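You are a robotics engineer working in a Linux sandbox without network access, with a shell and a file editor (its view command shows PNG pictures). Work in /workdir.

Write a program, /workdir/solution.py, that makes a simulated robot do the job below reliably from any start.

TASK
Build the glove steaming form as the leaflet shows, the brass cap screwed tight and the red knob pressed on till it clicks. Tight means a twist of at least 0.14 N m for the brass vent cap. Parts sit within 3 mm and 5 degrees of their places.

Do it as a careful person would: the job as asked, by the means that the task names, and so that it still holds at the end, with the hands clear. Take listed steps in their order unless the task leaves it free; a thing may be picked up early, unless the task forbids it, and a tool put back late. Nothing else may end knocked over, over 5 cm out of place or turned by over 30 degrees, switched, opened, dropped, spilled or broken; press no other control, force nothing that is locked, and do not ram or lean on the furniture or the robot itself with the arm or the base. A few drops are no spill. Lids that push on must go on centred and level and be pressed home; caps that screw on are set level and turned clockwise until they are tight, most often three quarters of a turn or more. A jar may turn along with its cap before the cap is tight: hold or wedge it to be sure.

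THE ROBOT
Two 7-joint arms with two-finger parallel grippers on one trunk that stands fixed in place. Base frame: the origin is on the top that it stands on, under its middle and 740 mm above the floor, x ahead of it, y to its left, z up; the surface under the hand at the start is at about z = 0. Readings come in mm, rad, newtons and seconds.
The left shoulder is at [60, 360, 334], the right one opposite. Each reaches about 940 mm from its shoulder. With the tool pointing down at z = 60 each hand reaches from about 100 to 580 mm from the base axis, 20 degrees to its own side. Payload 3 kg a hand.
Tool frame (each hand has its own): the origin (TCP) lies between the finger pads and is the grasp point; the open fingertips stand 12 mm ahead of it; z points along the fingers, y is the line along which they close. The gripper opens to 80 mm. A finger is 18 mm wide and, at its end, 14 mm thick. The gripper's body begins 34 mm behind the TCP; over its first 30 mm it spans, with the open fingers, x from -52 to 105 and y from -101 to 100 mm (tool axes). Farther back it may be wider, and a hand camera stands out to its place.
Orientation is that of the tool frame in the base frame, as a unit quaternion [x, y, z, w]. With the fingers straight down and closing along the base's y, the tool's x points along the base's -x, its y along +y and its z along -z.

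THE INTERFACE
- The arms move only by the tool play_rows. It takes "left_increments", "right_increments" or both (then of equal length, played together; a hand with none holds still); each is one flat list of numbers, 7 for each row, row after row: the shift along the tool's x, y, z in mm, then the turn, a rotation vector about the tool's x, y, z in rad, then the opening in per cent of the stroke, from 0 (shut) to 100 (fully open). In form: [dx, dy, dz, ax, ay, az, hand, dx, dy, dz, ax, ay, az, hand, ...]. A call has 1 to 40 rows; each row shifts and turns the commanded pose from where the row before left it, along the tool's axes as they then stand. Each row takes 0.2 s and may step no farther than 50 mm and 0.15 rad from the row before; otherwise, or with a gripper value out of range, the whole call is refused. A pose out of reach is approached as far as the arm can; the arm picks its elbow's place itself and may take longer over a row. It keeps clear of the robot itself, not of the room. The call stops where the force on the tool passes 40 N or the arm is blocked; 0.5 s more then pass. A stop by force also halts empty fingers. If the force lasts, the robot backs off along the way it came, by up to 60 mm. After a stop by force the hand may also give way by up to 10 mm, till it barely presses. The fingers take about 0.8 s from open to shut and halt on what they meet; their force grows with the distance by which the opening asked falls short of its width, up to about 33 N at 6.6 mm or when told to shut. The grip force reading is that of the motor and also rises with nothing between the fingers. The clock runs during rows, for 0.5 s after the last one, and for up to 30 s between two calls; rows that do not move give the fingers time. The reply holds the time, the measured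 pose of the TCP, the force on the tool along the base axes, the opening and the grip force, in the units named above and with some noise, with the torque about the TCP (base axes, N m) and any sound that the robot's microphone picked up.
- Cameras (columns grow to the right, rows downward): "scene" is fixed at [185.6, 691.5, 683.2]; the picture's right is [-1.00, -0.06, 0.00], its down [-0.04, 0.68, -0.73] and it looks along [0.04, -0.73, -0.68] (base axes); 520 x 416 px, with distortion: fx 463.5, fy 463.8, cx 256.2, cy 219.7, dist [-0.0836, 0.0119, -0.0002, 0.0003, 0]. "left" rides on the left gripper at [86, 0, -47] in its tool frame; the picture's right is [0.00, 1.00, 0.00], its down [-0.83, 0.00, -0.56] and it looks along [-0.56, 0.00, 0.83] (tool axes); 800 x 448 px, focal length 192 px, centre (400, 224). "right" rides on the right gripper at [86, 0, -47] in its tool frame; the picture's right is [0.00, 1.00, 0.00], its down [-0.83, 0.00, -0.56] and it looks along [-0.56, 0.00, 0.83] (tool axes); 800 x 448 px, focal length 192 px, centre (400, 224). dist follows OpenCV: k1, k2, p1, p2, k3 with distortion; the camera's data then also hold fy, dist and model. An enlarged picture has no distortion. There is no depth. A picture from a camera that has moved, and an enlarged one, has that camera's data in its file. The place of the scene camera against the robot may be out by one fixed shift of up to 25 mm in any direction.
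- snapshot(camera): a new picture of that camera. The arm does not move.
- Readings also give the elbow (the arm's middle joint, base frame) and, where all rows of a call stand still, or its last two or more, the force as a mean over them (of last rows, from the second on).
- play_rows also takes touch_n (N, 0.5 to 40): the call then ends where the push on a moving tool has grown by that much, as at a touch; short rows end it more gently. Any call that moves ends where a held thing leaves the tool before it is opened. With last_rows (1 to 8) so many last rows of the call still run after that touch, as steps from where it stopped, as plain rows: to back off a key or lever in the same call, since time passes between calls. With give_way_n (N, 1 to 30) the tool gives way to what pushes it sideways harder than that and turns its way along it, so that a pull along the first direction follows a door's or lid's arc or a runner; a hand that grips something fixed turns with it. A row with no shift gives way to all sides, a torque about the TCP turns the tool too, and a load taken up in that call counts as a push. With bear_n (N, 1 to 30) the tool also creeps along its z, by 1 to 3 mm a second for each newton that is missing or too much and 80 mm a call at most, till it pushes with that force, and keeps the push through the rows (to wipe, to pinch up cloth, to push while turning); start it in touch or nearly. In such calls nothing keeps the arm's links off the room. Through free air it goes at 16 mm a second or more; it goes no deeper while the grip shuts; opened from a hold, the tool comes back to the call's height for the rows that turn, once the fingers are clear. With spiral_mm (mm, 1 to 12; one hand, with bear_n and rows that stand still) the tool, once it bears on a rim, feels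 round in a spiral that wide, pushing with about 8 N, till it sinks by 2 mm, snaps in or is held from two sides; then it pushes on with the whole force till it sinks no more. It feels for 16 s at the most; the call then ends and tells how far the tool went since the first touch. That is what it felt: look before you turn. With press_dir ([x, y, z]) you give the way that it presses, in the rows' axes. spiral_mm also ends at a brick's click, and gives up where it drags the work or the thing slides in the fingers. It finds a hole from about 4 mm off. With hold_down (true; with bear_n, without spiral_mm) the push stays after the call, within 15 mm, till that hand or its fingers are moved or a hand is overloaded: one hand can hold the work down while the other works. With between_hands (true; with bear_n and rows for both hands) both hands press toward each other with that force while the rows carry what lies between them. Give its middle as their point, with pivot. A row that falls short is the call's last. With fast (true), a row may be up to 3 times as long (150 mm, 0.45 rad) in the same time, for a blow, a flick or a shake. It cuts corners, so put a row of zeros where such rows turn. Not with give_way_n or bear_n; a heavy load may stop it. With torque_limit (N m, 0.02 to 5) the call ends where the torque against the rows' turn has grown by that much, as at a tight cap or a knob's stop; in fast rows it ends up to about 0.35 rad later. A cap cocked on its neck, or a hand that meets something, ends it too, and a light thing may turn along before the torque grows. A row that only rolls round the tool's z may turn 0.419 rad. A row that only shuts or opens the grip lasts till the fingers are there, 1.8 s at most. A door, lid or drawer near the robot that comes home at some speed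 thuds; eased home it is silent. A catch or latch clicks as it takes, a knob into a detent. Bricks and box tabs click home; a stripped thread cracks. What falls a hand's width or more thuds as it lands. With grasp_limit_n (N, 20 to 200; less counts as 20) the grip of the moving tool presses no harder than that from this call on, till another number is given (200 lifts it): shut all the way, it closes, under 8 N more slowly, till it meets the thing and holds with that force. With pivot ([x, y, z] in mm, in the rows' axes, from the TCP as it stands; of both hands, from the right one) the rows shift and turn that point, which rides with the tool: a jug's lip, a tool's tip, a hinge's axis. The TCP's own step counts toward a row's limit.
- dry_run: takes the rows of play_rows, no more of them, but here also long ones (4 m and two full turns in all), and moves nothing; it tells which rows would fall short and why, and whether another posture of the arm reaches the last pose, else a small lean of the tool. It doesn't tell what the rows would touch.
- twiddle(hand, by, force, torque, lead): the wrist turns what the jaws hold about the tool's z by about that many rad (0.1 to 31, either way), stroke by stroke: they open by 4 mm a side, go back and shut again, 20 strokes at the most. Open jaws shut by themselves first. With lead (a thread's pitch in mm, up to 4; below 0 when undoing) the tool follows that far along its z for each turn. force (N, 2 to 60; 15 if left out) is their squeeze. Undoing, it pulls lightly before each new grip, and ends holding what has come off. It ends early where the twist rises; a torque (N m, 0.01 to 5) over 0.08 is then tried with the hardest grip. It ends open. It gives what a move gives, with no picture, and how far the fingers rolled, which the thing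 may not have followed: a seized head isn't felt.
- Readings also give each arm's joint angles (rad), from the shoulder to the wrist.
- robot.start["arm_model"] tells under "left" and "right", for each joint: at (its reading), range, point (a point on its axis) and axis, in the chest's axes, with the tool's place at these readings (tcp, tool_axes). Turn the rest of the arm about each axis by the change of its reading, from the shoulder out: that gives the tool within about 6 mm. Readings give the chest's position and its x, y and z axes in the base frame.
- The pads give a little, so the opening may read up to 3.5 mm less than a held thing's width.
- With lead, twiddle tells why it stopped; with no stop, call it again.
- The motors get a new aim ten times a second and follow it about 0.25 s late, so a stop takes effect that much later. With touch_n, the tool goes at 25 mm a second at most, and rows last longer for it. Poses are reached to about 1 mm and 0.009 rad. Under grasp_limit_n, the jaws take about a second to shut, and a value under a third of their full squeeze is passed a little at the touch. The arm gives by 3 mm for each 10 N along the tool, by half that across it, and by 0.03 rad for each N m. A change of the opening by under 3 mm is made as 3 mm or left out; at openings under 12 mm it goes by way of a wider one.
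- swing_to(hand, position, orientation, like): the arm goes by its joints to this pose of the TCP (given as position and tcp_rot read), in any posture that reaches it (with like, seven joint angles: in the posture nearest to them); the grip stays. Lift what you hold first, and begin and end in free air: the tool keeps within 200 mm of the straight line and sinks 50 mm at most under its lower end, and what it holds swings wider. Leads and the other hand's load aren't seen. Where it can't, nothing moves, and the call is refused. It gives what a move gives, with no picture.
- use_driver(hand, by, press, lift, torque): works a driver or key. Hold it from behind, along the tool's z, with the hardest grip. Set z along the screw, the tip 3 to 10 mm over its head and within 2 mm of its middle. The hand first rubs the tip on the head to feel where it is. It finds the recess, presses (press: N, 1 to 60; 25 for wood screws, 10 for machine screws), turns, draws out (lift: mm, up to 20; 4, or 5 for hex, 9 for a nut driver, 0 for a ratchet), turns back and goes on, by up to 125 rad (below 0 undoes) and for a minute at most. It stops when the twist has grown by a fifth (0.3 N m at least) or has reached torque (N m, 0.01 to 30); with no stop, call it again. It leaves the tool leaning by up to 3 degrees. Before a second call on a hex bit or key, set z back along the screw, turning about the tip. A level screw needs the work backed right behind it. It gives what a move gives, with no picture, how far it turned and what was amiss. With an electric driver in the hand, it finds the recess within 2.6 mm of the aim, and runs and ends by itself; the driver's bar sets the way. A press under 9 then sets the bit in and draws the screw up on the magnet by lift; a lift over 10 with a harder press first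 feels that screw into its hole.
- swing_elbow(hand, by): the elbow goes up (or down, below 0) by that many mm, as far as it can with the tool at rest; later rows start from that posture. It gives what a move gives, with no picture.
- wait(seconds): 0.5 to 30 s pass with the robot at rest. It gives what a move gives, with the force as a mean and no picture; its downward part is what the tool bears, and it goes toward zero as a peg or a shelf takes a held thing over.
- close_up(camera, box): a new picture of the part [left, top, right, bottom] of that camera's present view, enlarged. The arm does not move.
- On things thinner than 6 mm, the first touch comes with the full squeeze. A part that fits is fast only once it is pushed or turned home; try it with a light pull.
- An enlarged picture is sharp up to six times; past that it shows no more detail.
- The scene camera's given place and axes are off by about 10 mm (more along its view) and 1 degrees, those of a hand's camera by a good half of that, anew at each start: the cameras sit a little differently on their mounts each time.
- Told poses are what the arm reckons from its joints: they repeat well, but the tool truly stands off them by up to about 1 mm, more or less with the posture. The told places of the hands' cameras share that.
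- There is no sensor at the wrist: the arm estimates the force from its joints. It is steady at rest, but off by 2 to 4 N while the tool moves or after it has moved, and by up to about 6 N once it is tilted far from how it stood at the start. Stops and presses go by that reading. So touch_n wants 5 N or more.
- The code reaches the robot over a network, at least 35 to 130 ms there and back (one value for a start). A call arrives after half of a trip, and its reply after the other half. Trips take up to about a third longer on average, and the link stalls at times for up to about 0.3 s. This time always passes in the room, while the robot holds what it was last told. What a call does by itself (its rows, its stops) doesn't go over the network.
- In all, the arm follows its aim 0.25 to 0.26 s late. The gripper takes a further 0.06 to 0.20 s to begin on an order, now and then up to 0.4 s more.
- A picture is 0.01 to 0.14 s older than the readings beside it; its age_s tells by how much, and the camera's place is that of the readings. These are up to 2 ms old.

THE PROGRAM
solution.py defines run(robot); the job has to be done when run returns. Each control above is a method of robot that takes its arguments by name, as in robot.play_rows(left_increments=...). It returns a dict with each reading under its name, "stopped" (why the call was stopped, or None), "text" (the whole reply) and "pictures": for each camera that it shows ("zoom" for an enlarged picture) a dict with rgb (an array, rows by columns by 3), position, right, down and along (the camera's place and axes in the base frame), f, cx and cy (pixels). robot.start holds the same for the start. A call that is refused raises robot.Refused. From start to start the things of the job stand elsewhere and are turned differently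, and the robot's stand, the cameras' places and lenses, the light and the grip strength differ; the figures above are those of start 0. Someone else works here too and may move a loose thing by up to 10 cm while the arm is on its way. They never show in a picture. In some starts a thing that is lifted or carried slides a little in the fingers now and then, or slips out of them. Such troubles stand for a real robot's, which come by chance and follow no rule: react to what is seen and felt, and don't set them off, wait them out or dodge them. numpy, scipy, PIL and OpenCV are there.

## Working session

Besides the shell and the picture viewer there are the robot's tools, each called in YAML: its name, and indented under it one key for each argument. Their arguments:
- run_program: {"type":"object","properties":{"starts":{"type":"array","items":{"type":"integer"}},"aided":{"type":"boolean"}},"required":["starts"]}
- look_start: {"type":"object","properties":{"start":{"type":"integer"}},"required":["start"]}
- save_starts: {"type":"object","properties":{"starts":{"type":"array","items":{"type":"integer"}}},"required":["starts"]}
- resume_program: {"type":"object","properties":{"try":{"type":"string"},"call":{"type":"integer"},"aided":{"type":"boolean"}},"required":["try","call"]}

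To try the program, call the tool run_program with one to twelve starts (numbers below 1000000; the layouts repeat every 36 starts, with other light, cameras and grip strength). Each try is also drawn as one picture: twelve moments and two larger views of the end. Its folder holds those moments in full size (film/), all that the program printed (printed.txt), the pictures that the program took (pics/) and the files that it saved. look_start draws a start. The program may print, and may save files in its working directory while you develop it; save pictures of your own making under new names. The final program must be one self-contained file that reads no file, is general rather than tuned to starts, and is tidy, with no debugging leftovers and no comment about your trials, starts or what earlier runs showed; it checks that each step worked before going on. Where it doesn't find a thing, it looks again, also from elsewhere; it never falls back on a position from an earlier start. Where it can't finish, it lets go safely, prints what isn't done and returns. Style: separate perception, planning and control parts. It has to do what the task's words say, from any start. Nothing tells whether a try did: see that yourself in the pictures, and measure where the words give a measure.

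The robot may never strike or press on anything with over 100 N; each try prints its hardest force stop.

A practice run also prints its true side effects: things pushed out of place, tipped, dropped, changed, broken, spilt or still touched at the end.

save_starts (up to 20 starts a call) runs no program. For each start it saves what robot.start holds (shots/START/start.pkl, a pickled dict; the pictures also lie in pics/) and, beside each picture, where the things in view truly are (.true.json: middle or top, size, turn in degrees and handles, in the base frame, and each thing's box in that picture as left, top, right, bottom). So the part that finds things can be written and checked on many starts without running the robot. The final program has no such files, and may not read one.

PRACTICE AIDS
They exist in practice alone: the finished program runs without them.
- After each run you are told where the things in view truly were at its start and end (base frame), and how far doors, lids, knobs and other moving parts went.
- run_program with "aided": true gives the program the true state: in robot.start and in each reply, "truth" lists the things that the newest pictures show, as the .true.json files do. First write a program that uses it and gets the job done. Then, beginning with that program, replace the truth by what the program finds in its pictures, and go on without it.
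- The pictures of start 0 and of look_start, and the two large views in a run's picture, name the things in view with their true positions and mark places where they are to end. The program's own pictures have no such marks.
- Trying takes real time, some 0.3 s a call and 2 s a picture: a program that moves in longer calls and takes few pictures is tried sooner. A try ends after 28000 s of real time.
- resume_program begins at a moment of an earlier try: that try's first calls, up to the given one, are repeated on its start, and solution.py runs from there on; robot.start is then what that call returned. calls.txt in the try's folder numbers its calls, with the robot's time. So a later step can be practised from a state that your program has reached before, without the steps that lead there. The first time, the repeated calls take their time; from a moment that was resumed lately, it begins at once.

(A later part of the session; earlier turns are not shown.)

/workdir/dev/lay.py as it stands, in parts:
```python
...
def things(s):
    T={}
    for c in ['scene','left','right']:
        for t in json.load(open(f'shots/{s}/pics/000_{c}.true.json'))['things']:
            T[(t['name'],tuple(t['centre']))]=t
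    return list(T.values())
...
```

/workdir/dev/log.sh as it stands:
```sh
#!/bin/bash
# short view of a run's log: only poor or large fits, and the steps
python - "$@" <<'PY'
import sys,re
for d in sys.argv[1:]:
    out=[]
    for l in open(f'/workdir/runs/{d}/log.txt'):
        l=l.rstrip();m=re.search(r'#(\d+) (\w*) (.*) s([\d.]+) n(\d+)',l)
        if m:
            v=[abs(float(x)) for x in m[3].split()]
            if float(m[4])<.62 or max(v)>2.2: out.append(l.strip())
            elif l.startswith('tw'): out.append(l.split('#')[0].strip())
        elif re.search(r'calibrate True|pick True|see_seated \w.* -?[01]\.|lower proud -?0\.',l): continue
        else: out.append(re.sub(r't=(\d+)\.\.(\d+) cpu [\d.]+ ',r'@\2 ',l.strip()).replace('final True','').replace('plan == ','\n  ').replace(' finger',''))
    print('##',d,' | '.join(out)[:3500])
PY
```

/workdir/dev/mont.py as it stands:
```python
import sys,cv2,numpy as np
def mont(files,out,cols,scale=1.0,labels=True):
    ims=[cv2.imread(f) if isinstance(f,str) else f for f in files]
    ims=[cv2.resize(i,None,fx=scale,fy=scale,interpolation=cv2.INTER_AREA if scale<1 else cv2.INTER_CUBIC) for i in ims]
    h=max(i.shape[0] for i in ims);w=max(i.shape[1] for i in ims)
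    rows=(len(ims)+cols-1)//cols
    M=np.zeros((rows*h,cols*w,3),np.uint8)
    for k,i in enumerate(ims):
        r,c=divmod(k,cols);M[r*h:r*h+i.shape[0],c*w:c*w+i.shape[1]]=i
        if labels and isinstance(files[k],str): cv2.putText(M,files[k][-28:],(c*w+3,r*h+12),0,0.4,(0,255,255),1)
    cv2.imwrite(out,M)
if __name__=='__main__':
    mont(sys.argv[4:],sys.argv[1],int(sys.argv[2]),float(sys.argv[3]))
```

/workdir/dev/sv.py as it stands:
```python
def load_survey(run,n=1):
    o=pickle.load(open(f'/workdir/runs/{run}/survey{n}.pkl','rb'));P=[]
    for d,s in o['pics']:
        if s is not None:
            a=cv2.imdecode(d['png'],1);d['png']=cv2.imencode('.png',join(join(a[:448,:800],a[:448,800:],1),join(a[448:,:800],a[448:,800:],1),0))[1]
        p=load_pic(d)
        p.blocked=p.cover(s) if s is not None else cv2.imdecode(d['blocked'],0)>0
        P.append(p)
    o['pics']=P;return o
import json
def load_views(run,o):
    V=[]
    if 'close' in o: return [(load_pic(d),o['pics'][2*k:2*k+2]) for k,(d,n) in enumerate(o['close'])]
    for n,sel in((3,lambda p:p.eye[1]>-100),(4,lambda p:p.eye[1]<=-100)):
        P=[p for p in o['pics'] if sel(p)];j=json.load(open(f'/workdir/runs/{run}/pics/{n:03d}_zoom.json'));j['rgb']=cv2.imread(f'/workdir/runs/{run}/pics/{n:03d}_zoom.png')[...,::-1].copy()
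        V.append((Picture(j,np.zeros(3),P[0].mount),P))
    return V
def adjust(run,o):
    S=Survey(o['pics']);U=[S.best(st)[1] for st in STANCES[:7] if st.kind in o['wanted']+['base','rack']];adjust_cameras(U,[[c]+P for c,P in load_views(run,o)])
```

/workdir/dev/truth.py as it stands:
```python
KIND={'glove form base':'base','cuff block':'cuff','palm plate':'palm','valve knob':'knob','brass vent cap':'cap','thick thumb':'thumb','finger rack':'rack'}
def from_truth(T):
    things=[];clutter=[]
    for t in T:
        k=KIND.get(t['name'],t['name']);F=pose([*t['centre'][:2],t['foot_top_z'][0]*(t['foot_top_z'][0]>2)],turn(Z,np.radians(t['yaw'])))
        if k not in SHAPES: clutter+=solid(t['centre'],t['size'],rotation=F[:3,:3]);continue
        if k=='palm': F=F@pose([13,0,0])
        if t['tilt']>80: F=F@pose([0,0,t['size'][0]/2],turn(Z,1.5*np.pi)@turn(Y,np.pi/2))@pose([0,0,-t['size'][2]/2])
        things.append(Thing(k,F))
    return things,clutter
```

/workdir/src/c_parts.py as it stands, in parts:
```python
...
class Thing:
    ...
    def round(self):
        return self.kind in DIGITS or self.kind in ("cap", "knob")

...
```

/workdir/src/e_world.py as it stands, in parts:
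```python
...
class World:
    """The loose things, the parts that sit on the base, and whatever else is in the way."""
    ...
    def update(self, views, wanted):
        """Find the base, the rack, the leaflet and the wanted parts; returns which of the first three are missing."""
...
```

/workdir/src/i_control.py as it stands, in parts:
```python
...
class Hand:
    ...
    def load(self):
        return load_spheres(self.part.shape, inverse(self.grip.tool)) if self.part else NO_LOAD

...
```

run_program:
  starts: [10,11,12,13,14,15,16,17,18,19,20,21]
  aided: true

```text
start 10: the program ran to its end; ended at 696 s after 385 calls; force stops 0; side effects: none; picture: runs/026_start10/film.png
truly, at the start (base frame, mm): glove form base middle [260.0, 0.0, 49.0], turned 160.0 degrees; cuff block middle [215.0, 175.0, 23.0], turned 76.0 degrees; palm plate middle [109.0, 190.0, 41.0], turned -67.0 degrees; medium finger middle [316.0, -362.0, 46.0], turned -86.0 degrees; long finger middle [302.0, -182.0, 53.0], turned -86.0 degrees; medium finger middle [309.0, -272.0, 46.0], turned -86.0 degrees; short finger middle [454.0, -239.0, 31.0], turned -44.0 degrees; thick thumb middle [130.0, -192.0, 11.0], turned 43.0 degrees; valve knob middle [215.0, -195.0, 9.0], turned 53.0 degrees; brass vent cap middle [459.0, -24.0, 8.0], turned -27.0 degrees; banded glove pair middle [590.0, -329.0, 30.0], turned -86.0 degrees; banded glove pair middle [591.0, -330.0, 10.0], turned -84.0 degrees; banded glove pair middle [582.0, -485.0, 30.0], turned -91.0 degrees; banded glove pair middle [577.0, -478.0, 10.0], turned -97.0 degrees; finger rack middle [309.0, -272.0, 11.0], turned -86.0 degrees; leaflet middle [460.0, 367.0, 133.0], turned -93.0 degrees
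truly, at the end (base frame, mm): glove form base middle [260.0, 0.0, 49.0], turned 160.0 degrees; cuff block middle [243.0, -47.0, 47.0], turned 160.0 degrees; palm plate middle [254.0, -51.0, 110.0], turned 160.0 degrees; medium finger middle [271.0, -57.0, 175.0], turned -155.0 degrees; long finger middle [252.0, -50.0, 182.0], turned -35.0 degrees; medium finger middle [233.0, -44.0, 175.0], turned 129.0 degrees; short finger middle [214.0, -37.0, 166.0], turned -49.0 degrees; thick thumb middle [293.0, -65.0, 128.0], turned -88.0 degrees; valve knob middle [338.0, 14.0, 41.0], turned 93.0 degrees; brass vent cap middle [210.0, 61.0, 38.0], turned -2.0 degrees
The form is built.

start 11: the program did not end by itself; ended at 23 s after 27 calls; force stops 0; side effects: none; picture: runs/026_start11/film.png
truly, at the start (base frame, mm): glove form base middle [275.0, -23.0, 49.0], turned 0.0 degrees; cuff block middle [254.0, 225.0, 23.0], turned -176.0 degrees; palm plate middle [370.0, 256.0, 41.0], turned 96.0 degrees; medium finger middle [392.0, -321.0, 46.0], turned -82.0 degrees; long finger middle [368.0, -143.0, 53.0], turned -82.0 degrees; medium finger middle [380.0, -232.0, 46.0], turned -82.0 degrees; short finger middle [151.0, -163.0, 31.0], turned 156.0 degrees; thick thumb middle [441.0, -181.0, 11.0], turned 18.0 degrees; valve knob middle [191.0, -271.0, 9.0], turned 30.0 degrees; brass vent cap middle [223.0, -188.0, 8.0], turned 36.0 degrees; banded glove pair middle [582.0, -486.0, 30.0], turned -91.0 degrees; banded glove pair middle [590.0, -329.0, 30.0], turned -86.0 degrees; banded glove pair middle [577.0, -479.0, 10.0], turned -97.0 degrees; banded glove pair middle [591.0, -331.0, 10.0], turned -84.0 degrees; finger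 rack middle [380.0, -232.0, 11.0], turned -82.0 degrees; leaflet middle [571.0, 297.0, 133.0], turned -86.0 degrees
truly, at the end (base frame, mm): glove form base middle [275.0, -23.0, 49.0], turned 0.0 degrees; cuff block middle [254.0, 225.0, 23.0], turned -176.0 degrees; palm plate middle [370.0, 256.0, 41.0], turned 96.0 degrees; medium finger middle [392.0, -321.0, 46.0], turned -82.0 degrees; long finger middle [368.0, -143.0, 53.0], turned -82.0 degrees; medium finger middle [380.0, -232.0, 46.0], turned -82.0 degrees; short finger middle [151.0, -163.0, 31.0], turned 156.0 degrees; thick thumb middle [441.0, -181.0, 11.0], turned 18.0 degrees; valve knob middle [191.0, -271.0, 9.0], turned 30.0 degrees; brass vent cap middle [223.0, -188.0, 8.0], turned 36.0 degrees

start 12: the program ran to its end; ended at 609 s after 388 calls; force stops 0; side effects: none; picture: runs/026_start12/film.png
truly, at the start (base frame, mm): glove form base middle [218.0, 88.0, 49.0], turned 128.0 degrees; cuff block middle [420.0, -44.0, 23.0], turned -160.0 degrees; palm plate middle [417.0, 274.0, 41.0], turned 112.0 degrees; medium finger middle [417.0, -322.0, 46.0], turned -97.0 degrees; long finger middle [439.0, -144.0, 53.0], turned -97.0 degrees; medium finger middle [428.0, -233.0, 46.0], turned -97.0 degrees; short finger middle [214.0, -114.0, 31.0], turned -12.0 degrees; thick thumb middle [405.0, -422.0, 11.0], turned 135.0 degrees; valve knob middle [339.0, -343.0, 9.0], turned -95.0 degrees; brass vent cap middle [270.0, -210.0, 8.0], turned 28.0 degrees; leaflet middle [579.0, 358.0, 133.0], turned -96.0 degrees; banded glove pair middle [590.0, -329.0, 30.0], turned -86.0 degrees; banded glove pair middle [591.0, -331.0, 10.0], turned -84.0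 degrees; finger rack middle [428.0, -233.0, 11.0], turned -97.0 degrees; banded glove pair middle [582.0, -486.0, 30.0], turned -91.0 degrees; banded glove pair middle [577.0, -479.0, 10.0], turned -97.0 degrees
truly, at the end (base frame, mm): glove form base middle [218.0, 88.0, 49.0], turned 128.0 degrees; cuff block middle [179.0, 58.0, 47.0], turned 128.0 degrees; palm plate middle [186.0, 48.0, 110.0], turned 128.0 degrees; medium finger middle [197.0, 34.0, 175.0], turned -98.0 degrees; long finger middle [185.0, 50.0, 182.0], turned -112.0 degrees; medium finger middle [173.0, 66.0, 175.0], turned -34.0 degrees; short finger middle [160.0, 81.0, 166.0], turned 11.0 degrees; thick thumb middle [212.0, 15.0, 128.0], turned -143.0 degrees; valve knob middle [291.0, 59.0, 41.0], turned -102.0 degrees; brass vent cap middle [208.0, 166.0, 38.0], turned -144.0 degrees
The form is built.

start 13: the program ran to its end; ended at 934 s after 650 calls; force stops 0; side effects: none; picture: runs/026_start13/film.png
truly, at the start (base frame, mm): glove form base middle [353.0, -10.0, 49.0], turned 97.0 degrees; cuff block middle [217.0, 95.0, 23.0], turned 180.0 degrees; palm plate middle [314.0, 224.0, 41.0], turned 127.0 degrees; medium finger middle [291.0, -392.0, 46.0], turned -83.0 degrees; long finger middle [270.0, -214.0, 53.0], turned -83.0 degrees; medium finger middle [280.0, -303.0, 46.0], turned -83.0 degrees; short finger middle [191.0, -64.0, 31.0], turned -126.0 degrees; thick thumb middle [155.0, -215.0, 11.0], turned -62.0 degrees; valve knob middle [357.0, -247.0, 9.0], turned 121.0 degrees; brass vent cap middle [152.0, -277.0, 8.0], turned -175.0 degrees; banded glove pair middle [590.0, -329.0, 30.0], turned -86.0 degrees; banded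 glove pair middle [591.0, -331.0, 10.0], turned -84.0 degrees; leaflet middle [600.0, 307.0, 133.0], turned -89.0 degrees; banded glove pair middle [582.0, -486.0, 30.0], turned -91.0 degrees; banded glove pair middle [577.0, -479.0, 10.0], turned -97.0 degrees; finger rack middle [280.0, -303.0, 11.0], turned -83.0 degrees
truly, at the end (base frame, mm): glove form base middle [353.0, -10.0, 49.0], turned 97.0 degrees; cuff block middle [304.0, -17.0, 47.0], turned 97.0 degrees; palm plate middle [305.0, -29.0, 110.0], turned 97.0 degrees; medium finger middle [307.0, -47.0, 175.0], turned -152.0 degrees; long finger middle [305.0, -27.0, 182.0], turned -128.0 degrees; medium finger middle [302.0, -7.0, 175.0], turned 111.0 degrees; short finger middle [300.0, 13.0, 166.0], turned -59.0 degrees; thick thumb middle [310.0, -70.0, 128.0], turned 176.0 degrees; valve knob middle [401.0, -73.0, 41.0], turned 129.0 degrees; brass vent cap middle [384.0, 62.0, 38.0], turned 176.0 degrees
the cap is not in the fingers. / the cap is not in the fingers. / the cap slid in the fingers. / the cap slid in the fingers. / the cap does not sit on the form. / the knob is not where it was. / The form is built.

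start 14: the program ran to its end; ended at 791 s after 426 calls; force stops 0; side effects: none; picture: runs/026_start14/film.png
truly, at the start (base frame, mm): glove form base middle [348.0, -56.0, 49.0], turned -170.0 degrees; cuff block middle [201.0, 211.0, 23.0], turned 59.0 degrees; palm plate middle [361.0, 264.0, 41.0], turned 84.0 degrees; medium finger middle [316.0, -406.0, 46.0], turned -93.0 degrees; long finger middle [325.0, -227.0, 53.0], turned -93.0 degrees; medium finger middle [321.0, -316.0, 46.0], turned -93.0 degrees; short finger middle [535.0, -200.0, 31.0], turned 50.0 degrees; thick thumb middle [207.0, -383.0, 11.0], turned -30.0 degrees; valve knob middle [418.0, -367.0, 9.0], turned 152.0 degrees; brass vent cap middle [77.0, -180.0, 8.0], turned -172.0 degrees; banded glove pair middle [590.0, -379.0, 30.0], turned -86.0 degrees; banded glove pair middle [582.0, -535.0, 30.0], turned -91.0 degrees; banded glove pair middle [591.0, -380.0, 10.0], turned -84.0 degrees; banded glove pair middle [577.0, -528.0, 10.0], turned -97.0 degrees; leaflet middle [563.0, 275.0, 133.0], turned -81.0 degrees; finger rack middle [321.0, -316.0, 11.0], turned -93.0 degrees
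truly, at the end (base frame, mm): glove form base middle [348.0, -56.0, 49.0], turned -170.0 degrees; cuff block middle [358.0, -105.0, 47.0], turned -169.0 degrees; palm plate middle [370.0, -103.0, 110.0], turned -170.0 degrees; medium finger middle [387.0, -100.0, 175.0], turned 132.0 degrees; long finger middle [368.0, -103.0, 182.0], turned -64.0 degrees; medium finger middle [348.0, -107.0, 175.0], turned -112.0 degrees; short finger middle [328.0, -110.0, 166.0], turned 47.0 degrees; thick thumb middle [411.0, -95.0, 128.0], turned -40.0 degrees; valve knob middle [408.0, -4.0, 41.0], turned -63.0 degrees; brass vent cap middle [274.0, -29.0, 38.0], turned 122.0 degrees
no hand can get at the thumb. / no hand can get at the thumb. / no hand can get at the thumb. / there is no clear way for the right arm. / The form is built.

start 15: the program ran to its end; ended at 158 s after 72 calls; force stops 0; side effects: none; picture: runs/026_start15/film.png
truly, at the start (base frame, mm): glove form base middle [261.0, -157.0, 49.0], turned 16.0 degrees; cuff block middle [161.0, 10.0, 23.0], turned -89.0 degrees; palm plate middle [346.0, 110.0, 41.0], turned -99.0 degrees; medium finger middle [338.0, -476.0, 46.0], turned -62.0 degrees; long finger middle [254.0, -317.0, 53.0], turned -62.0 degrees; medium finger middle [296.0, -396.0, 46.0], turned -62.0 degrees; short finger middle [248.0, -615.0, 31.0], turned -39.0 degrees; thick thumb middle [453.0, -262.0, 11.0], turned -87.0 degrees; valve knob middle [152.0, -582.0, 9.0], turned 28.0 degrees; brass vent cap middle [176.0, -365.0, 8.0], turned 137.0 degrees; leaflet middle [577.0, 158.0, 133.0], turned -91.0 degrees
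truly, at the end (base frame, mm): glove form base middle [261.0, -157.0, 49.0], turned 16.0 degrees; cuff block middle [161.0, 10.0, 23.0], turned -89.0 degrees; palm plate middle [346.0, 110.0, 41.0], turned -99.0 degrees; medium finger middle [338.0, -476.0, 46.0], turned -62.0 degrees; long finger middle [254.0, -317.0, 53.0], turned -62.0 degrees; medium finger middle [296.0, -396.0, 46.0], turned -62.0 degrees; short finger middle [248.0, -615.0, 31.0], turned -39.0 degrees; thick thumb middle [453.0, -262.0, 11.0], turned -87.0 degrees; valve knob middle [152.0, -582.0, 9.0], turned 28.0 degrees; brass vent cap middle [176.0, -365.0, 8.0], turned 137.0 degrees
no hand can get at the cap. / no hand can get at the cap. / no hand can get at the cap. / no hand can get at the cap. / no hand can get at the cap. / no hand can get at the cap. / no hand can get at the cap. / Stopped: no hand can get at the cap. Not done: cap, knob, cuff, palm, thumb, short finger, medium finger, medium finger, long finger.

start 16: the program ran to its end; ended at 522 s after 303 calls; force stops 0; side effects: none; picture: runs/026_start16/film.png
truly, at the start (base frame, mm): glove form base middle [306.0, 33.0, 49.0], turned 87.0 degrees; cuff block middle [103.0, 223.0, 23.0], turned -159.0 degrees; palm plate middle [278.0, 214.0, 41.0], turned 41.0 degrees; medium finger middle [318.0, -368.0, 46.0], turned -93.0 degrees; long finger middle [327.0, -188.0, 53.0], turned -93.0 degrees; medium finger middle [322.0, -278.0, 46.0], turned -93.0 degrees; short finger middle [78.0, -239.0, 31.0], turned 79.0 degrees; thick thumb middle [510.0, -43.0, 11.0], turned 24.0 degrees; valve knob middle [220.0, -359.0, 9.0], turned -104.0 degrees; brass vent cap middle [160.0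, -65.0, 8.0], turned -36.0 degrees; banded glove pair middle [582.0, -485.0, 30.0], turned -91.0 degrees; leaflet middle [589.0, 341.0, 133.0], turned -84.0 degrees; banded glove pair middle [577.0, -478.0, 10.0], turned -97.0 degrees; banded glove pair middle [590.0, -329.0, 30.0], turned -86.0 degrees; banded glove pair middle [591.0, -330.0, 10.0], turned -84.0 degrees; finger rack middle [322.0, -278.0, 11.0], turned -93.0 degrees
truly, at the end (base frame, mm): glove form base middle [306.0, 33.0, 49.0], turned 87.0 degrees; cuff block middle [256.0, 35.0, 47.0], turned 87.0 degrees; palm plate middle [256.0, 23.0, 110.0], turned 88.0 degrees; medium finger middle [318.0, -368.0, 46.0], turned -93.0 degrees; long finger middle [327.0, -188.0, 53.0], turned -93.0 degrees; medium finger middle [322.0, -278.0, 46.0], turned -93.0 degrees; thick thumb middle [254.0, -19.0, 128.0], turned 163.0 degrees; brass vent cap middle [349.0, 99.0, 38.0], turned -68.0 degrees; finger rack middle [322.0, -278.0, 11.0], turned -93.0 degrees
there is no clear way for the left arm. / there is no clear way for the left arm. / there is no clear way for the left arm. / there is no clear way for the left arm. / there is no clear way for the left arm. / there is no clear way for the right arm. / there is no clear way for the right arm. / there is no clear way for the right arm. / there is no clear way for the right arm. / there is no clear way for the right arm. / Stopped: there is no clear way for the right arm. Not done: short finger, medium finger, medium finger, long finger.

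start 17: the program ran to its end; ended at 731 s after 457 calls; force stops 0; side effects: none; picture: runs/026_start17/film.png
truly, at the start (base frame, mm): glove form base middle [127.0, -181.0, 49.0], turned 160.0 degrees; cuff block middle [142.0, -13.0, 23.0], turned 98.0 degrees; palm plate middle [317.0, 31.0, 41.0], turned 179.0 degrees; medium finger middle [348.0, -340.0, 46.0], turned -85.0 degrees; long finger middle [331.0, -161.0, 53.0], turned -85.0 degrees; medium finger middle [339.0, -250.0, 46.0], turned -85.0 degrees; thick thumb middle [339.0, -451.0, 11.0], turned 28.0 degrees; valve knob middle [391.0, -87.0, 9.0], turned -37.0 degrees; brass vent cap middle [444.0, -280.0, 8.0], turned -5.0 degrees; banded glove pair middle [582.0, -485.0, 30.0], turned -91.0 degrees; banded glove pair middle [590.0, -329.0, 30.0], turned -86.0 degrees; banded glove pair middle [577.0, -478.0, 10.0], turned -97.0 degrees; banded glove pair middle [591.0, -330.0, 10.0], turned -84.0 degrees; finger rack middle [339.0, -250.0, 11.0], turned -85.0 degrees; leaflet middle [545.0, 366.0, 133.0], turned -99.0 degrees
truly, at the end (base frame, mm): glove form base middle [127.0, -181.0, 49.0], turned 160.0 degrees; cuff block middle [260.0, 200.0, 23.0], turned 135.0 degrees; palm plate middle [317.0, 31.0, 41.0], turned 179.0 degrees; medium finger middle [348.0, -340.0, 46.0], turned -85.0 degrees; long finger middle [331.0, -161.0, 53.0], turned -85.0 degrees; medium finger middle [339.0, -250.0, 46.0], turned -85.0 degrees; thick thumb middle [339.0, -451.0, 11.0], turned 28.0 degrees; valve knob middle [205.0, -167.0, 41.0], turned -56.0 degrees; brass vent cap middle [77.0, -120.0, 38.0], turned -57.0 degrees
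the base is not where it was. / the base is not where it was. / the base is not where it was. / the base is not where it was. / the base is not where it was. / the base is not where it was. / the base is not where it was. / Stopped: the base is not where it was. Not done: cuff, palm, thumb, short finger, medium finger, medium finger, long finger.

start 18: the program did not end by itself; ended at 24 s after 27 calls; force stops 0; side effects: none; picture: runs/026_start18/film.png
truly, at the start (base frame, mm): glove form base middle [231.0, -55.0, 49.0], turned -52.0 degrees; cuff block middle [391.0, 128.0, 23.0], turned -136.0 degrees; palm plate middle [300.0, 192.0, 41.0], turned 117.0 degrees; medium finger middle [350.0, -410.0, 46.0], turned -90.0 degrees; long finger middle [350.0, -230.0, 53.0], turned -90.0 degrees; medium finger middle [350.0, -320.0, 46.0], turned -90.0 degrees; short finger middle [470.0, -177.0, 31.0], turned 170.0 degrees; thick thumb middle [274.0, -225.0, 11.0], turned -176.0 degrees; valve knob middle [398.0, -132.0, 9.0], turned -108.0 degrees; brass vent cap middle [419.0, -424.0, 8.0], turned 98.0 degrees; leaflet middle [580.0, 252.0, 133.0], turned -92.0 degrees; banded glove pair middle [590.0, -379.0, 30.0], turned -86.0 degrees; banded glove pair middle [591.0, -381.0, 10.0], turned -84.0 degrees; banded glove pair middle [582.0, -536.0, 30.0], turned -91.0 degrees; banded glove pair middle [577.0, -529.0, 10.0], turned -97.0 degrees; finger rack middle [350.0, -320.0, 11.0], turned -90.0 degrees
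truly, at the end (base frame, mm): glove form base middle [231.0, -55.0, 49.0], turned -52.0 degrees; cuff block middle [391.0, 128.0, 23.0], turned -136.0 degrees; palm plate middle [300.0, 192.0, 41.0], turned 117.0 degrees; medium finger middle [350.0, -410.0, 46.0], turned -90.0 degrees; long finger middle [350.0, -230.0, 53.0], turned -90.0 degrees; medium finger middle [350.0, -320.0, 46.0], turned -90.0 degrees; short finger middle [470.0, -177.0, 31.0], turned 170.0 degrees; thick thumb middle [274.0, -225.0, 11.0], turned -176.0 degrees; valve knob middle [398.0, -132.0, 9.0], turned -108.0 degrees; brass vent cap middle [419.0, -424.0, 8.0], turned 98.0 degrees; finger rack middle [350.0, -320.0, 11.0], turned -90.0 degrees

start 19: the program ran to its end; ended at 596 s after 308 calls; force stops 0; side effects: none; picture: runs/026_start19/film.png
truly, at the start (base frame, mm): glove form base middle [255.0, 61.0, 49.0], turned -1.0 degrees; cuff block middle [223.0, 334.0, 23.0], turned 170.0 degrees; palm plate middle [314.0, 214.0, 41.0], turned 39.0 degrees; medium finger middle [383.0, -249.0, 46.0], turned -87.0 degrees; long finger middle [372.0, -70.0, 53.0], turned -87.0 degrees; medium finger middle [377.0, -159.0, 46.0], turned -87.0 degrees; short finger middle [175.0, -141.0, 31.0], turned 89.0 degrees; thick thumb middle [528.0, -66.0, 11.0], turned -148.0 degrees; valve knob middle [472.0, 29.0, 9.0], turned -142.0 degrees; brass vent cap middle [260.0, -261.0, 8.0], turned -165.0 degrees; banded glove pair middle [590.0, -229.0, 30.0], turned -86.0 degrees; leaflet middle [600.0, 433.0, 133.0], turned -94.0 degrees; banded glove pair middle [591.0, -231.0, 10.0], turned -84.0 degrees; finger rack middle [377.0, -159.0, 11.0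], turned -87.0 degrees; banded glove pair middle [582.0, -386.0, 30.0], turned -91.0 degrees; banded glove pair middle [577.0, -379.0, 10.0], turned -97.0 degrees
truly, at the end (base frame, mm): glove form base middle [255.0, 61.0, 49.0], turned -1.0 degrees; cuff block middle [271.0, 366.0, 18.0], turned -84.0 degrees; palm plate middle [314.0, 214.0, 41.0], turned 39.0 degrees; medium finger middle [383.0, -249.0, 46.0], turned -87.0 degrees; long finger middle [372.0, -70.0, 53.0], turned -87.0 degrees; medium finger middle [377.0, -159.0, 46.0], turned -87.0 degrees; short finger middle [175.0, -141.0, 31.0], turned 89.0 degrees; thick thumb middle [528.0, -66.0, 11.0], turned -148.0 degrees; valve knob middle [187.0, 22.0, 41.0], turned 157.0 degrees; brass vent cap middle [323.0, 21.0, 38.0], turned -163.0 degrees
the right arm was stopped: stopped (right hand): the held th / no cuff was found. / no cuff was found. / no cuff was found. / no cuff was found. / no cuff was found. / no cuff was found. / Stopped: no cuff was found. Not done: cuff, palm, thumb, short finger, medium finger, medium finger, long finger.

start 20: the program ran to its end; ended at 715 s after 448 calls; force stops 0; side effects: none; picture: runs/026_start20/film.png
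truly, at the start (base frame, mm): glove form base middle [255.0, 39.0, 49.0], turned 118.0 degrees; cuff block middle [211.0, 276.0, 23.0], turned -148.0 degrees; palm plate middle [367.0, 275.0, 41.0], turned 75.0 degrees; medium finger middle [435.0, -314.0, 46.0], turned -65.0 degrees; long finger middle [359.0, -151.0, 53.0], turned -65.0 degrees; medium finger middle [397.0, -233.0, 46.0], turned -65.0 degrees; short finger middle [225.0, -123.0, 31.0], turned 94.0 degrees; thick thumb middle [330.0, -434.0, 11.0], turned -131.0 degrees; valve knob middle [290.0, -213.0, 9.0], turned -86.0 degrees; brass vent cap middle [216.0, -191.0, 8.0], turned -158.0 degrees; leaflet middle [550.0, 364.0, 133.0], turned -97.0 degrees; finger rack middle [397.0, -233.0, 11.0], turned -65.0 degrees; banded glove pair middle [590.0, -329.0, 30.0], turned -86.0 degrees; banded glove pair middle [591.0, -330.0, 10.0], turned -84.0 degrees; banded glove pair middle [582.0, -485.0, 30.0], turned -91.0 degrees; banded glove pair middle [577.0, -478.0, 10.0], turned -97.0 degrees
truly, at the end (base frame, mm): glove form base middle [255.0, 39.0, 49.0], turned 118.0 degrees; cuff block middle [211.0, 16.0, 47.0], turned 118.0 degrees; palm plate middle [217.0, 5.0, 110.0], turned 118.0 degrees; medium finger middle [225.0, -10.0, 175.0], turned -107.0 degrees; long finger middle [215.0, 7.0, 182.0], turned -77.0 degrees; medium finger middle [207.0, 25.0, 175.0], turned -122.0 degrees; short finger middle [197.0, 43.0, 166.0], turned 106.0 degrees; thick thumb middle [236.0, -31.0, 128.0], turned -137.0 degrees; valve knob middle [322.0, -2.0, 41.0], turned -58.0 degrees; brass vent cap middle [259.0, 118.0, 38.0], turned 6.0 degrees
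The form is built.

start 21: the program ran to its end; ended at 766 s after 475 calls; force stops 1, the hardest at 45 N; side effects: none; picture: runs/026_start21/film.png
truly, at the start (base frame, mm): glove form base middle [332.0, 111.0, 49.0], turned -88.0 degrees; cuff block middle [192.0, 326.0, 23.0], turned 12.0 degrees; palm plate middle [351.0, 318.0, 41.0], turned 123.0 degrees; medium finger middle [345.0, -227.0, 46.0], turned -87.0 degrees; long finger middle [335.0, -47.0, 53.0], turned -87.0 degrees; medium finger middle [340.0, -137.0, 46.0], turned -87.0 degrees; short finger middle [293.0, -357.0, 31.0], turned 87.0 degrees; thick thumb middle [192.0, -34.0, 11.0], turned -64.0 degrees; valve knob middle [155.0, 123.0, 9.0], turned -157.0 degrees; brass vent cap middle [466.0, -41.0, 8.0], turned 123.0 degrees; banded glove pair middle [582.0, -386.0, 30.0], turned -91.0 degrees; banded glove pair middle [577.0, -379.0, 10.0], turned -97.0 degrees; banded glove pair middle [590.0, -229.0, 30.0], turned -86.0 degrees; banded glove pair middle [591.0, -231.0, 10.0], turned -84.0 degrees; leaflet middle [569.0, 441.0, 133.0], turned -92.0 degrees
truly, at the end (base frame, mm): glove form base middle [331.0, 111.0, 49.0], turned -88.0 degrees; cuff block middle [381.0, 112.0, 47.0], turned -88.0 degrees; palm plate middle [381.0, 124.0, 110.0], turned -87.0 degrees; medium finger middle [345.0, -227.0, 46.0], turned -87.0 degrees; long finger middle [335.0, -47.0, 53.0], turned -87.0 degrees; medium finger middle [340.0, -137.0, 46.0], turned -87.0 degrees; short finger middle [293.0, -357.0, 31.0], turned 87.0 degrees; thick thumb middle [378.0, 166.0, 128.0], turned -8.0 degrees; valve knob middle [289.0, 177.0, 41.0], turned 159.0 degrees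; brass vent cap middle [293.0, 41.0, 38.0], turned 124.0 degrees
the thumb does not sit on the form. / no thumb was found. / no thumb was found. / no thumb was found. / no thumb was found. / no thumb was found. / no thumb was found. / Stopped: no thumb was found. Not done: thumb, short finger, medium finger, medium finger, long finger.
```

```bash
cd /workdir
for s in 11 18; do tail -c 600 runs/026_start$s/printed.txt; cat runs/026_start$s/log.txt; tail -2 runs/026_start$s/calls.txt | cut -c1-200; done; dmesg 2>/dev/null | tail -5 | cut -c1-220; free -m; cat /sys/fs/cgroup/memory.max /sys/fs/cgroup/memory.events 2>/dev/null
```

```text
t=3..3 cpu 0.5 calibrate True [ 0.3   2.05 -1.57  0.32 -0.22  0.58]
t=3..3 cpu 0.5 calibrate True [ -0.67   2.   -14.45   0.89  -0.09  -0.5 ]
26 22.9 s close_up
27 23.0 s close_up
t=3..3 cpu 0.4 calibrate True [ 1.62 -0.75 -2.64  0.01  0.59 -0.28]
t=3..3 cpu 0.5 calibrate True [-6.92  0.8   2.19 -0.17  0.3  -0.13]
26 23.4 s close_up
27 23.5 s close_up
               total        used        free      shared  buff/cache   available
Mem:            3984         309        3733          13         132        3675
Swap:              0           0           0
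```

```bash
cd /workdir; dev/log.sh 026_start13 026_start19 026_start21
```

```text
## 026_start13 @32 survey | @32 
  cap left tilt -30 cost 7.5  | tw0.02 Trying again: the cap is not in thes. | @97 survey | @97 
  cap left tilt -30 cost 7.3  | tw0.01 Trying again: the cap is not in thes. | @165 survey | @165 
  cap left tilt -30 cost 8.3  | noreach [ 156.02 -273.25   17.47] [ 0.43  0.75 -0.5 ] [ 0.71  0.74  0.65  2.11 -0.15  0.07 -0.78] left hand would fall short: row 1 (row 1: the arm would meet the robot's body; short by 4.0 mm and 0.017 rad; no clear posture reaches the last pose from here; it does with the tool turned by [0.122, | @197 pick False w=79.9 | @197 
  cap left tilt -30 cost 8.2  | noreach [ 155.57 -274.14   20.  ] [ 0.43  0.75 -0.5 ] [ 0.72  0.73  0.65  2.11 -0.04  0.07 -0.89] left hand would fall short: row 1 (row 1: the arm would meet the robot's body; short by 3.0 mm and 0.0 rad; no clear posture reaches the last pose from here; it does with the tool turned by [0.122, 0. | @209 pick False w=79.9 | @209 
  cap left tilt -35 cost 10.2  | #7 held 1.1 -0.1 0.9 -0.0 0.1 0.0 s0.60 n15 | #9 held 0.6 -0.1 0.2 0.3 4.7 -0.2 s0.84 n32 | Trying again: the cap slid in thes. | @286 survey | #10 held -1.9 0.1 2.6 0.1 -0.2 -0.1 s0.90 n28 | #11 held 0.3 -0.1 4.8 0.1 -0.3 -0.0 s0.77 n24 | #16 held 0.7 0.2 -0.5 -0.1 -5.7 0.0 s0.70 n31 | Trying again: the cap slid in thes. | @320 lower proud 10.9 | t=324 l [410.  59.  55.] F=[-0.8, -0.6, 1.8] w=0.0 heard='' stopped in row 8 (left hand): it sank and bears again, or is held from two sides; the comm | tw0.01 | #22 seated 0.0 -0.0 -0.3 -0.0 0.0 -0.0 s0.08 n4 | Trying again: the cap does not sit on the form. | @349 survey | @349 
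  cap right tilt 0 cost 0.6  | @385 lower proud 4.2 | tw0.01 | #29 seated -0.2 0.2 3.8 -0.1 0.0 0.0 s0.80 n35 | @395 see_seated cap 3.8 | tw-0.01     t=549 r [384.  62.  46.] F=[-2.5, -0.3, 0.5] w=42.3 heard='' the twist at the wrist rose to the torque asked for | tw0.26 @556 screw | @558 
  knob left tilt 0 cost 1.2  | #32  -0.7 0.1 -0.0 0.0 -0.0 0.0 s0.00 n0 | Trying again: the knob is not where it was. | @589 survey | @589 
  knob left tilt 0 cost 1.1  | #33  0.9 1.3 -0.1 0.0 0.0 0.0 s0.58 n29 | t=639 l [402. -72.  62.] F=[-7.2, 8.5, 27.3] w=0.0 heard='snap' | @640 press True | @642 
  cuff right tilt 0 cost 2.9  | @686 
  palm right tilt 0 cost 0.6  | #50 held -0.4 0.1 23.8 -0.6 -0.1 0.1 s0.90 n94 | @716 
  thumb left tilt -110 cost 6.7 final False | @762 set_aside | @762 
  thumb left tilt -52 cost 2.5  | #60  3.2 2.3 -0.0 -0.0 -0.0 0.1 s0.86 n65 | @768 pick False w=79.9 | @768 
  thumb left tilt -52 cost 2.5  | @798 
  short left tilt 0 cost 0.5  | @830 
  medium left tilt 0 cost 1.9  | @864 
  medium left tilt 45 cost 2.0  | @898 
  long left tilt 0 cost 1.4  | The form is built.
## 026_start19 @24 survey | @24 
  cap left tilt 0 cost 2.9  | @66 lower proud 4.5 | tw-0.01 | #7 seated 0.1 0.1 4.4 -0.1 -0.0 -0.0 s0.81 n38 | @74 see_seated cap 4.4 | tw0.01     t=277 l [323.  20.  45.] F=[1.8, -0.7, 0.3] w=42.4 heard='' the twist at the wrist rose to the torque asked for | tw0.19 @288 screw | @290 
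  knob left tilt 0 cost 1.7  | t=344 l [187.  22.  62.] F=[3.7, 8.5, 29.0] w=0.0 heard='snap' | @345 press True | @347 
  cuff right tilt 30 cost 6.4  | t=380 r [300. 317. 126.] F=[-0.2, 1.3, 0.0] w=0.0 heard='' stopped (right hand): the held thing left the tool; the commanded pose is now the measured | Trying again: the right arm was stopped: stopped (right hand): the held thing left the tool; the commanded pose is now the measured one. | Trying again: no cuff was found. | SURVEY missing ['cuff'] [] | @405 survey | Trying again: no cuff was found. | SURVEY missing ['cuff'] [] | @450 survey | Trying again: no cuff was found. | SURVEY missing ['cuff'] [] | @479 survey | Trying again: no cuff was found. | SURVEY missing ['cuff'] [] | @513 survey | Trying again: no cuff was found. | SURVEY missing ['cuff'] [] | @547 survey | Trying again: no cuff was found. | SURVEY missing ['cuff'] [] | @584 survey | Stopped: no cuff was found. Not done: cuff, palm, thumb, short, medium, medium, long.
## 026_start21 @23 survey | @23 
  cap right tilt 0 cost 0.7  | @68 lower proud 3.9 | tw0.00 | #7 seated 0.1 -0.1 3.8 0.1 0.0 0.0 s0.76 n37 | @75 see_seated cap 3.8 | tw-0.01     t=331 r [293.  42.  44.] F=[0.5, 0.6, 0.9] w=42.3 heard='' the twist at the wrist rose to the torque asked for | tw0.30 @339 screw | @340 
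  knob right tilt 0 cost 0.5  | #10  0.7 -0.8 -0.0 -0.0 -0.0 0.0 s0.60 n30 | @364 lower proud 1.0 | t=376 r [289. 177.  62.] F=[-4.6, -10.5, 27.8] w=0.0 heard='snap' | @377 press True | @379 
  palm right tilt 0 cost 1.2 final False | @434 set_aside | @434 
  cuff right tilt -45 cost 6.8 final False | @475 set_aside | @475 
  cuff right tilt 0 cost 1.8  | @514 
  palm right tilt 0 cost 1.3  | @552 
  thumb left tilt 90 cost 5.9  | t=592 l [382. 170. 159.] F=[1.6, -1.7, -0.1] w=20.7 heard='' stopped in row 2 (left hand): the force on the tool passed its limit at 45 N (the readings | @592 lower proud 20.1 | #47 seated 0.0 0.0 1.2 0.0 -0.4 -0.0 s0.36 n25 | Trying again: the thumb does not sit on the form. | SURVEY missing ['thumb'] [] | @634 survey | Trying again: no thumb was found. | SURVEY missing ['thumb'] [] | @653 survey | Trying again: no thumb was found. | SURVEY missing ['thumb'] [] | @674 survey | Trying again: no thumb was found. | SURVEY missing ['thumb'] [] | @693 survey | Trying again: no thumb was found. | SURVEY missing ['thumb'] [] | @716 survey | Trying again: no thumb was found. | SURVEY missing ['thumb'] [] | @736 survey | Trying again: no thumb was found. | SURVEY missing ['thumb'] [] | @757 survey | Stopped: no thumb was found. Not done: thumb, short, medium, medium, long.
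```

View /workdir/runs/026_start19/film.png

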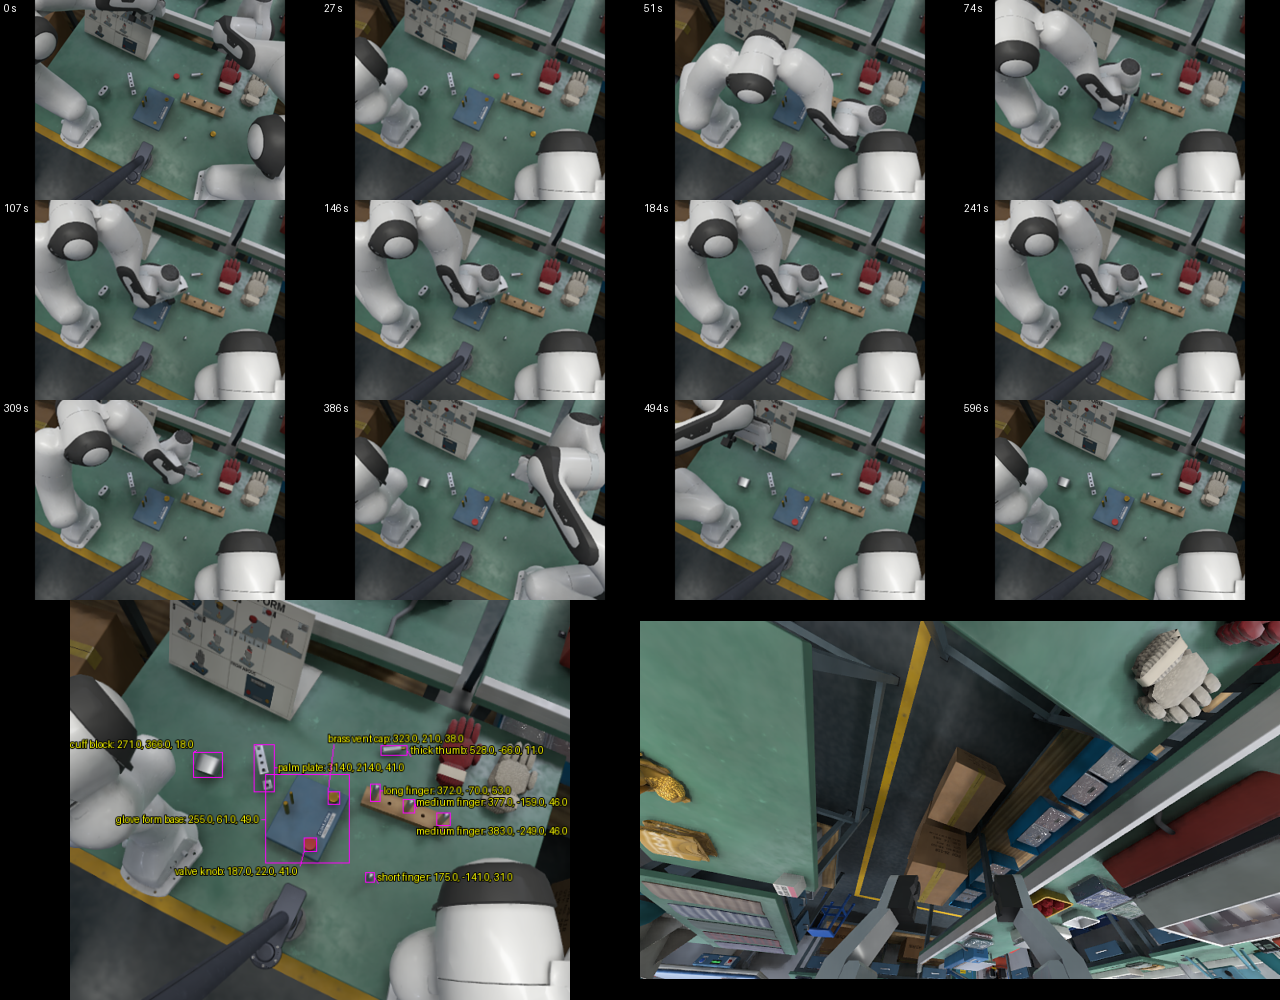

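```bash
cd /workdir; cat dev/t_up.py dev/fits.py; export OMP_NUM_THREADS=1 OPENBLAS_NUM_THREADS=1; python - <<'EOF'
import resource
exec(open('/workdir/dev/env.py').read());exec(open('/workdir/dev/sv.py').read())
m=lambda:resource.getrusage(0).ru_maxrss//1024
print('start',m())
o=load_survey('026_start10');V=[[c]+P for c,P in load_views('026_start10',o)];print('pics',m(),o['pics'][0].rgb.shape,o['pics'][0].tones.dtype)
w=World();w.update(V,list(o['wanted']));print('update',m())
EOF
```

```text
exec(open('/workdir/dev/env.py').read());exec(open('/workdir/dev/sv.py').read());exec(open('/workdir/dev/truth.py').read())
_chk=Survey.check;LOG=[]
def chk(*a): r=_chk(*a);LOG.append(r);return r
Survey.check=chk
ims=[]
for arg in sys.argv[1:]:
    run,_,n=arg.partition(':');n=int(n or 1)
    o=load_survey(run,n);T,C=from_truth(o['truth']);w=World();t0=time.time()
    if o['base'] is not None: w.base=Thing('base',o['base']);w.mounted=[Thing(*m) for m in o['mounted']]
    LOG.clear();miss=w.update([[c]+P for c,P in load_views(run,o)],o['wanted']);S=Survey(o['pics']);out=[]
    sh={id(t):s for s,t in LOG}
    for t in w.loose+[w.base]:
        c=[x for x in T if x.kind==t.kind];e=min([np.linalg.norm(x.middle-t.middle) for x in c],default=-1)
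        a=min([np.degrees(angle_between(x.frame[:3,2*t.round],t.frame[:3,2*t.round])) for x in c],default=0)
        out.append(f"{t.kind[:3]} {sh.get(id(t),max([s for s,x in LOG if x.kind=='base']))*100:.0f}"+(f" e{e:.0f}" if e>2 or e<0 else '')+(f" a{a:.0f}" if a>2 and t.kind!='rack' else ''))
    left=list(o['wanted'])
    for t in w.loose:
        if t.kind in left: left.remove(t.kind)
    far=[f'{s:.2f}{t.kind[:3]}{int(t.upright)}@'+min(w.loose+[w.base],key=lambda u:distance(u.solids,t.middle[None])[0]).kind[:3] for s,t in LOG if s>.4 and t.kind not in('base','rack','leaflet') and all(np.linalg.norm(t.middle-u.middle)>1 for u in w.loose)]
    print(arg[4:],' '.join(out),'MISSING' if miss+left else '',miss+left or '',sorted(far)[::-1][:2],f'{time.time()-t0:.0f}s')
    im=cv2.cvtColor((S.bare*100+S.top*60).T.copy(),cv2.COLOR_GRAY2BGR)
    for col,sol in(((0,0,255),w.clutter),((0,255,255),C),((0,255,0),[s for t in w.loose+[w.base] for s in t.solids])):
        for f,h,_,_ in sol: cv2.polylines(im,[cv2.convexHull(((carry(f,grid(*zip(-h,h)))[:,:2]-CORNER)/CELL)[:,::-1].astype(np.int32))],True,col,1)
    ims.append(cv2.resize(im,None,fx=.6,fy=.6,interpolation=cv2.INTER_AREA))
mont(ims,'dev/m.png',4)
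exec(open('/workdir/dev/env.py').read())
ims=[];run=None
for a in sys.argv[3:]:
    if '_' in a: run=a;continue
    o=load_fit(run,int(a));im=overlay(o['pic'],o['shape'],o['found'],o['others'])
    im=cv2.resize(im,None,fx=float(sys.argv[2]),fy=float(sys.argv[2]),interpolation=cv2.INTER_AREA);cv2.putText(im,f"{run[-7:]} {a} {o['who']} {o['share']:.2f}",(3,14),0,.5,(0,255,255));ims.append(im)
mont(ims,'dev/m.png',int(sys.argv[1]))
start 85
pics 215 (896, 1600, 3) float32
update 591
```

```bash
cd /workdir; cat dev/lay.py; python - <<'EOF'
exec(open('/workdir/dev/env.py').read());exec(open('/workdir/dev/truth.py').read())
from lay import things
from collections import Counter
want=Counter([k for k,_,_ in STEPS]+['base','rack','leaflet'])
for s in range(36):
    T,C=from_truth(things(s));m=want-Counter(t.kind for t in T)
    if m: print(s,dict(m),end='; ')
print();print(sorted(os.listdir('shots'),key=int))
for s in (10,12,14,15,19):
    w=pickle.load(open(f'runs/026_start{s}/world1.pkl','rb'));print(s,w['spots'].min(0),w['spots'].max(0),[(f[:2,3].round(),h[:2].round()) for f,h,_,_ in w['clutter']])
EOF
```

```text
import json,pickle,cv2,numpy as np,sys
sys.path.insert(0,'dev')
from mont import mont
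def things(s):
    T={}
    for c in ['scene','left','right']:
        for t in json.load(open(f'shots/{s}/pics/000_{c}.true.json'))['things']:
            T[(t['name'],tuple(t['centre']))]=t
    return list(T.values())
if __name__=='__main__':
  ims=[]
  for s in range(40):
    im=np.full((300,480,3),255,np.uint8)
    def P(x,y): return (int(240-y*0.32),int(270-x*0.32))
    for y in (360,-360): cv2.circle(im,P(60,y),int(90*.32),(128,128,128),1)
    cv2.circle(im,P(0,0),4,(0,0,0),1)
    col={'glove form base':(255,0,0),'cuff block':(0,128,0),'palm plate':(128,0,128),'valve knob':(0,0,255),'brass vent cap':(0,180,220),'thick thumb':(128,128,0),'short finger':(0,0,0)}
    for t in things(s):
        a=np.radians(t['yaw']);w,h=t['size'][:2]
        if t['tilt']: w=t['size'][2]
        R=np.array([[np.cos(a),-np.sin(a)],[np.sin(a),np.cos(a)]])
        pts=[P(*(R@np.array(q)*1+t['centre'][:2])) for q in [(w/2,h/2),(w/2,-h/2),(-w/2,-h/2),(-w/2,h/2)]]
        cv2.polylines(im,[np.array(pts)],True,col.get(t['name'],(150,150,150)),1)
        if t['name']=='glove form base': cv2.line(im,P(*t['centre'][:2]),P(*(R@[0,60]+t['centre'][:2])),(255,0,0))
    d=pickle.load(open(f'shots/{s}/start.pkl','rb'))
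    for h in('left','right'): cv2.drawMarker(im,P(*d[h+'_position'][:2]),(0,0,255),0,8)
    cv2.putText(im,str(s),(3,14),0,0.5,(0,0,0));cv2.rectangle(im,(0,0),(479,299),(0,0,0))
    ims.append(im)
  mont(ims[:20],'dev/l1.png',4);mont(ims[20:],'dev/l2.png',4)
1 {'cap': 1, 'medium finger': 1, 'long finger': 1}; 3 {'knob': 1}; 5 {'rack': 1}; 15 {'rack': 1}; 17 {'short finger': 1}; 21 {'rack': 1}; 24 {'cap': 1}; 30 {'short finger': 1}; 31 {'cap': 1}; 
['0', '1', '2', '3', '4', '5', '6', '7', '8', '9', '10', '11', '12', '13', '14', '15', '16', '17', '18', '19', '20', '21', '22', '23', '24', '25', '26', '27', '28', '29', '30', '31', '32', '33', '34', '35', '36', '37', '38', '39']
10 [ 200. -460.   15.] [460. 460.  15.] [(array([660.,   0.]), array([ 50., 850.])), (array([ 588., -496.]), array([112.,  68.])), (array([ 594., -337.]), array([106.,  53.]))]
12 [ 200. -460.   15.] [460. 460.  15.] [(array([660.,   0.]), array([ 50., 850.])), (array([ 588., -490.]), array([112.,  60.])), (array([ 594., -339.]), array([106.,  53.]))]
14 [ 200. -460.   15.] [460. 460.  15.] [(array([660.,   0.]), array([ 50., 850.])), (array([ 587., -539.]), array([113.,  61.])), (array([ 594., -389.]), array([106.,  53.]))]
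15 [ 200. -460.   15.] [460. 340.  15.] [(array([660.,   0.]), array([ 50., 850.])), (array([ 587., -696.]), array([113.,  68.])), (array([ 593., -556.]), array([107.,  80.]))]
19 [ 200. -440.   15.] [460. 460.  15.] [(array([660.,   0.]), array([ 50., 850.])), (array([ 588., -388.]), array([112.,  58.])), (array([ 594., -237.]), array([106.,  53.]))]
```

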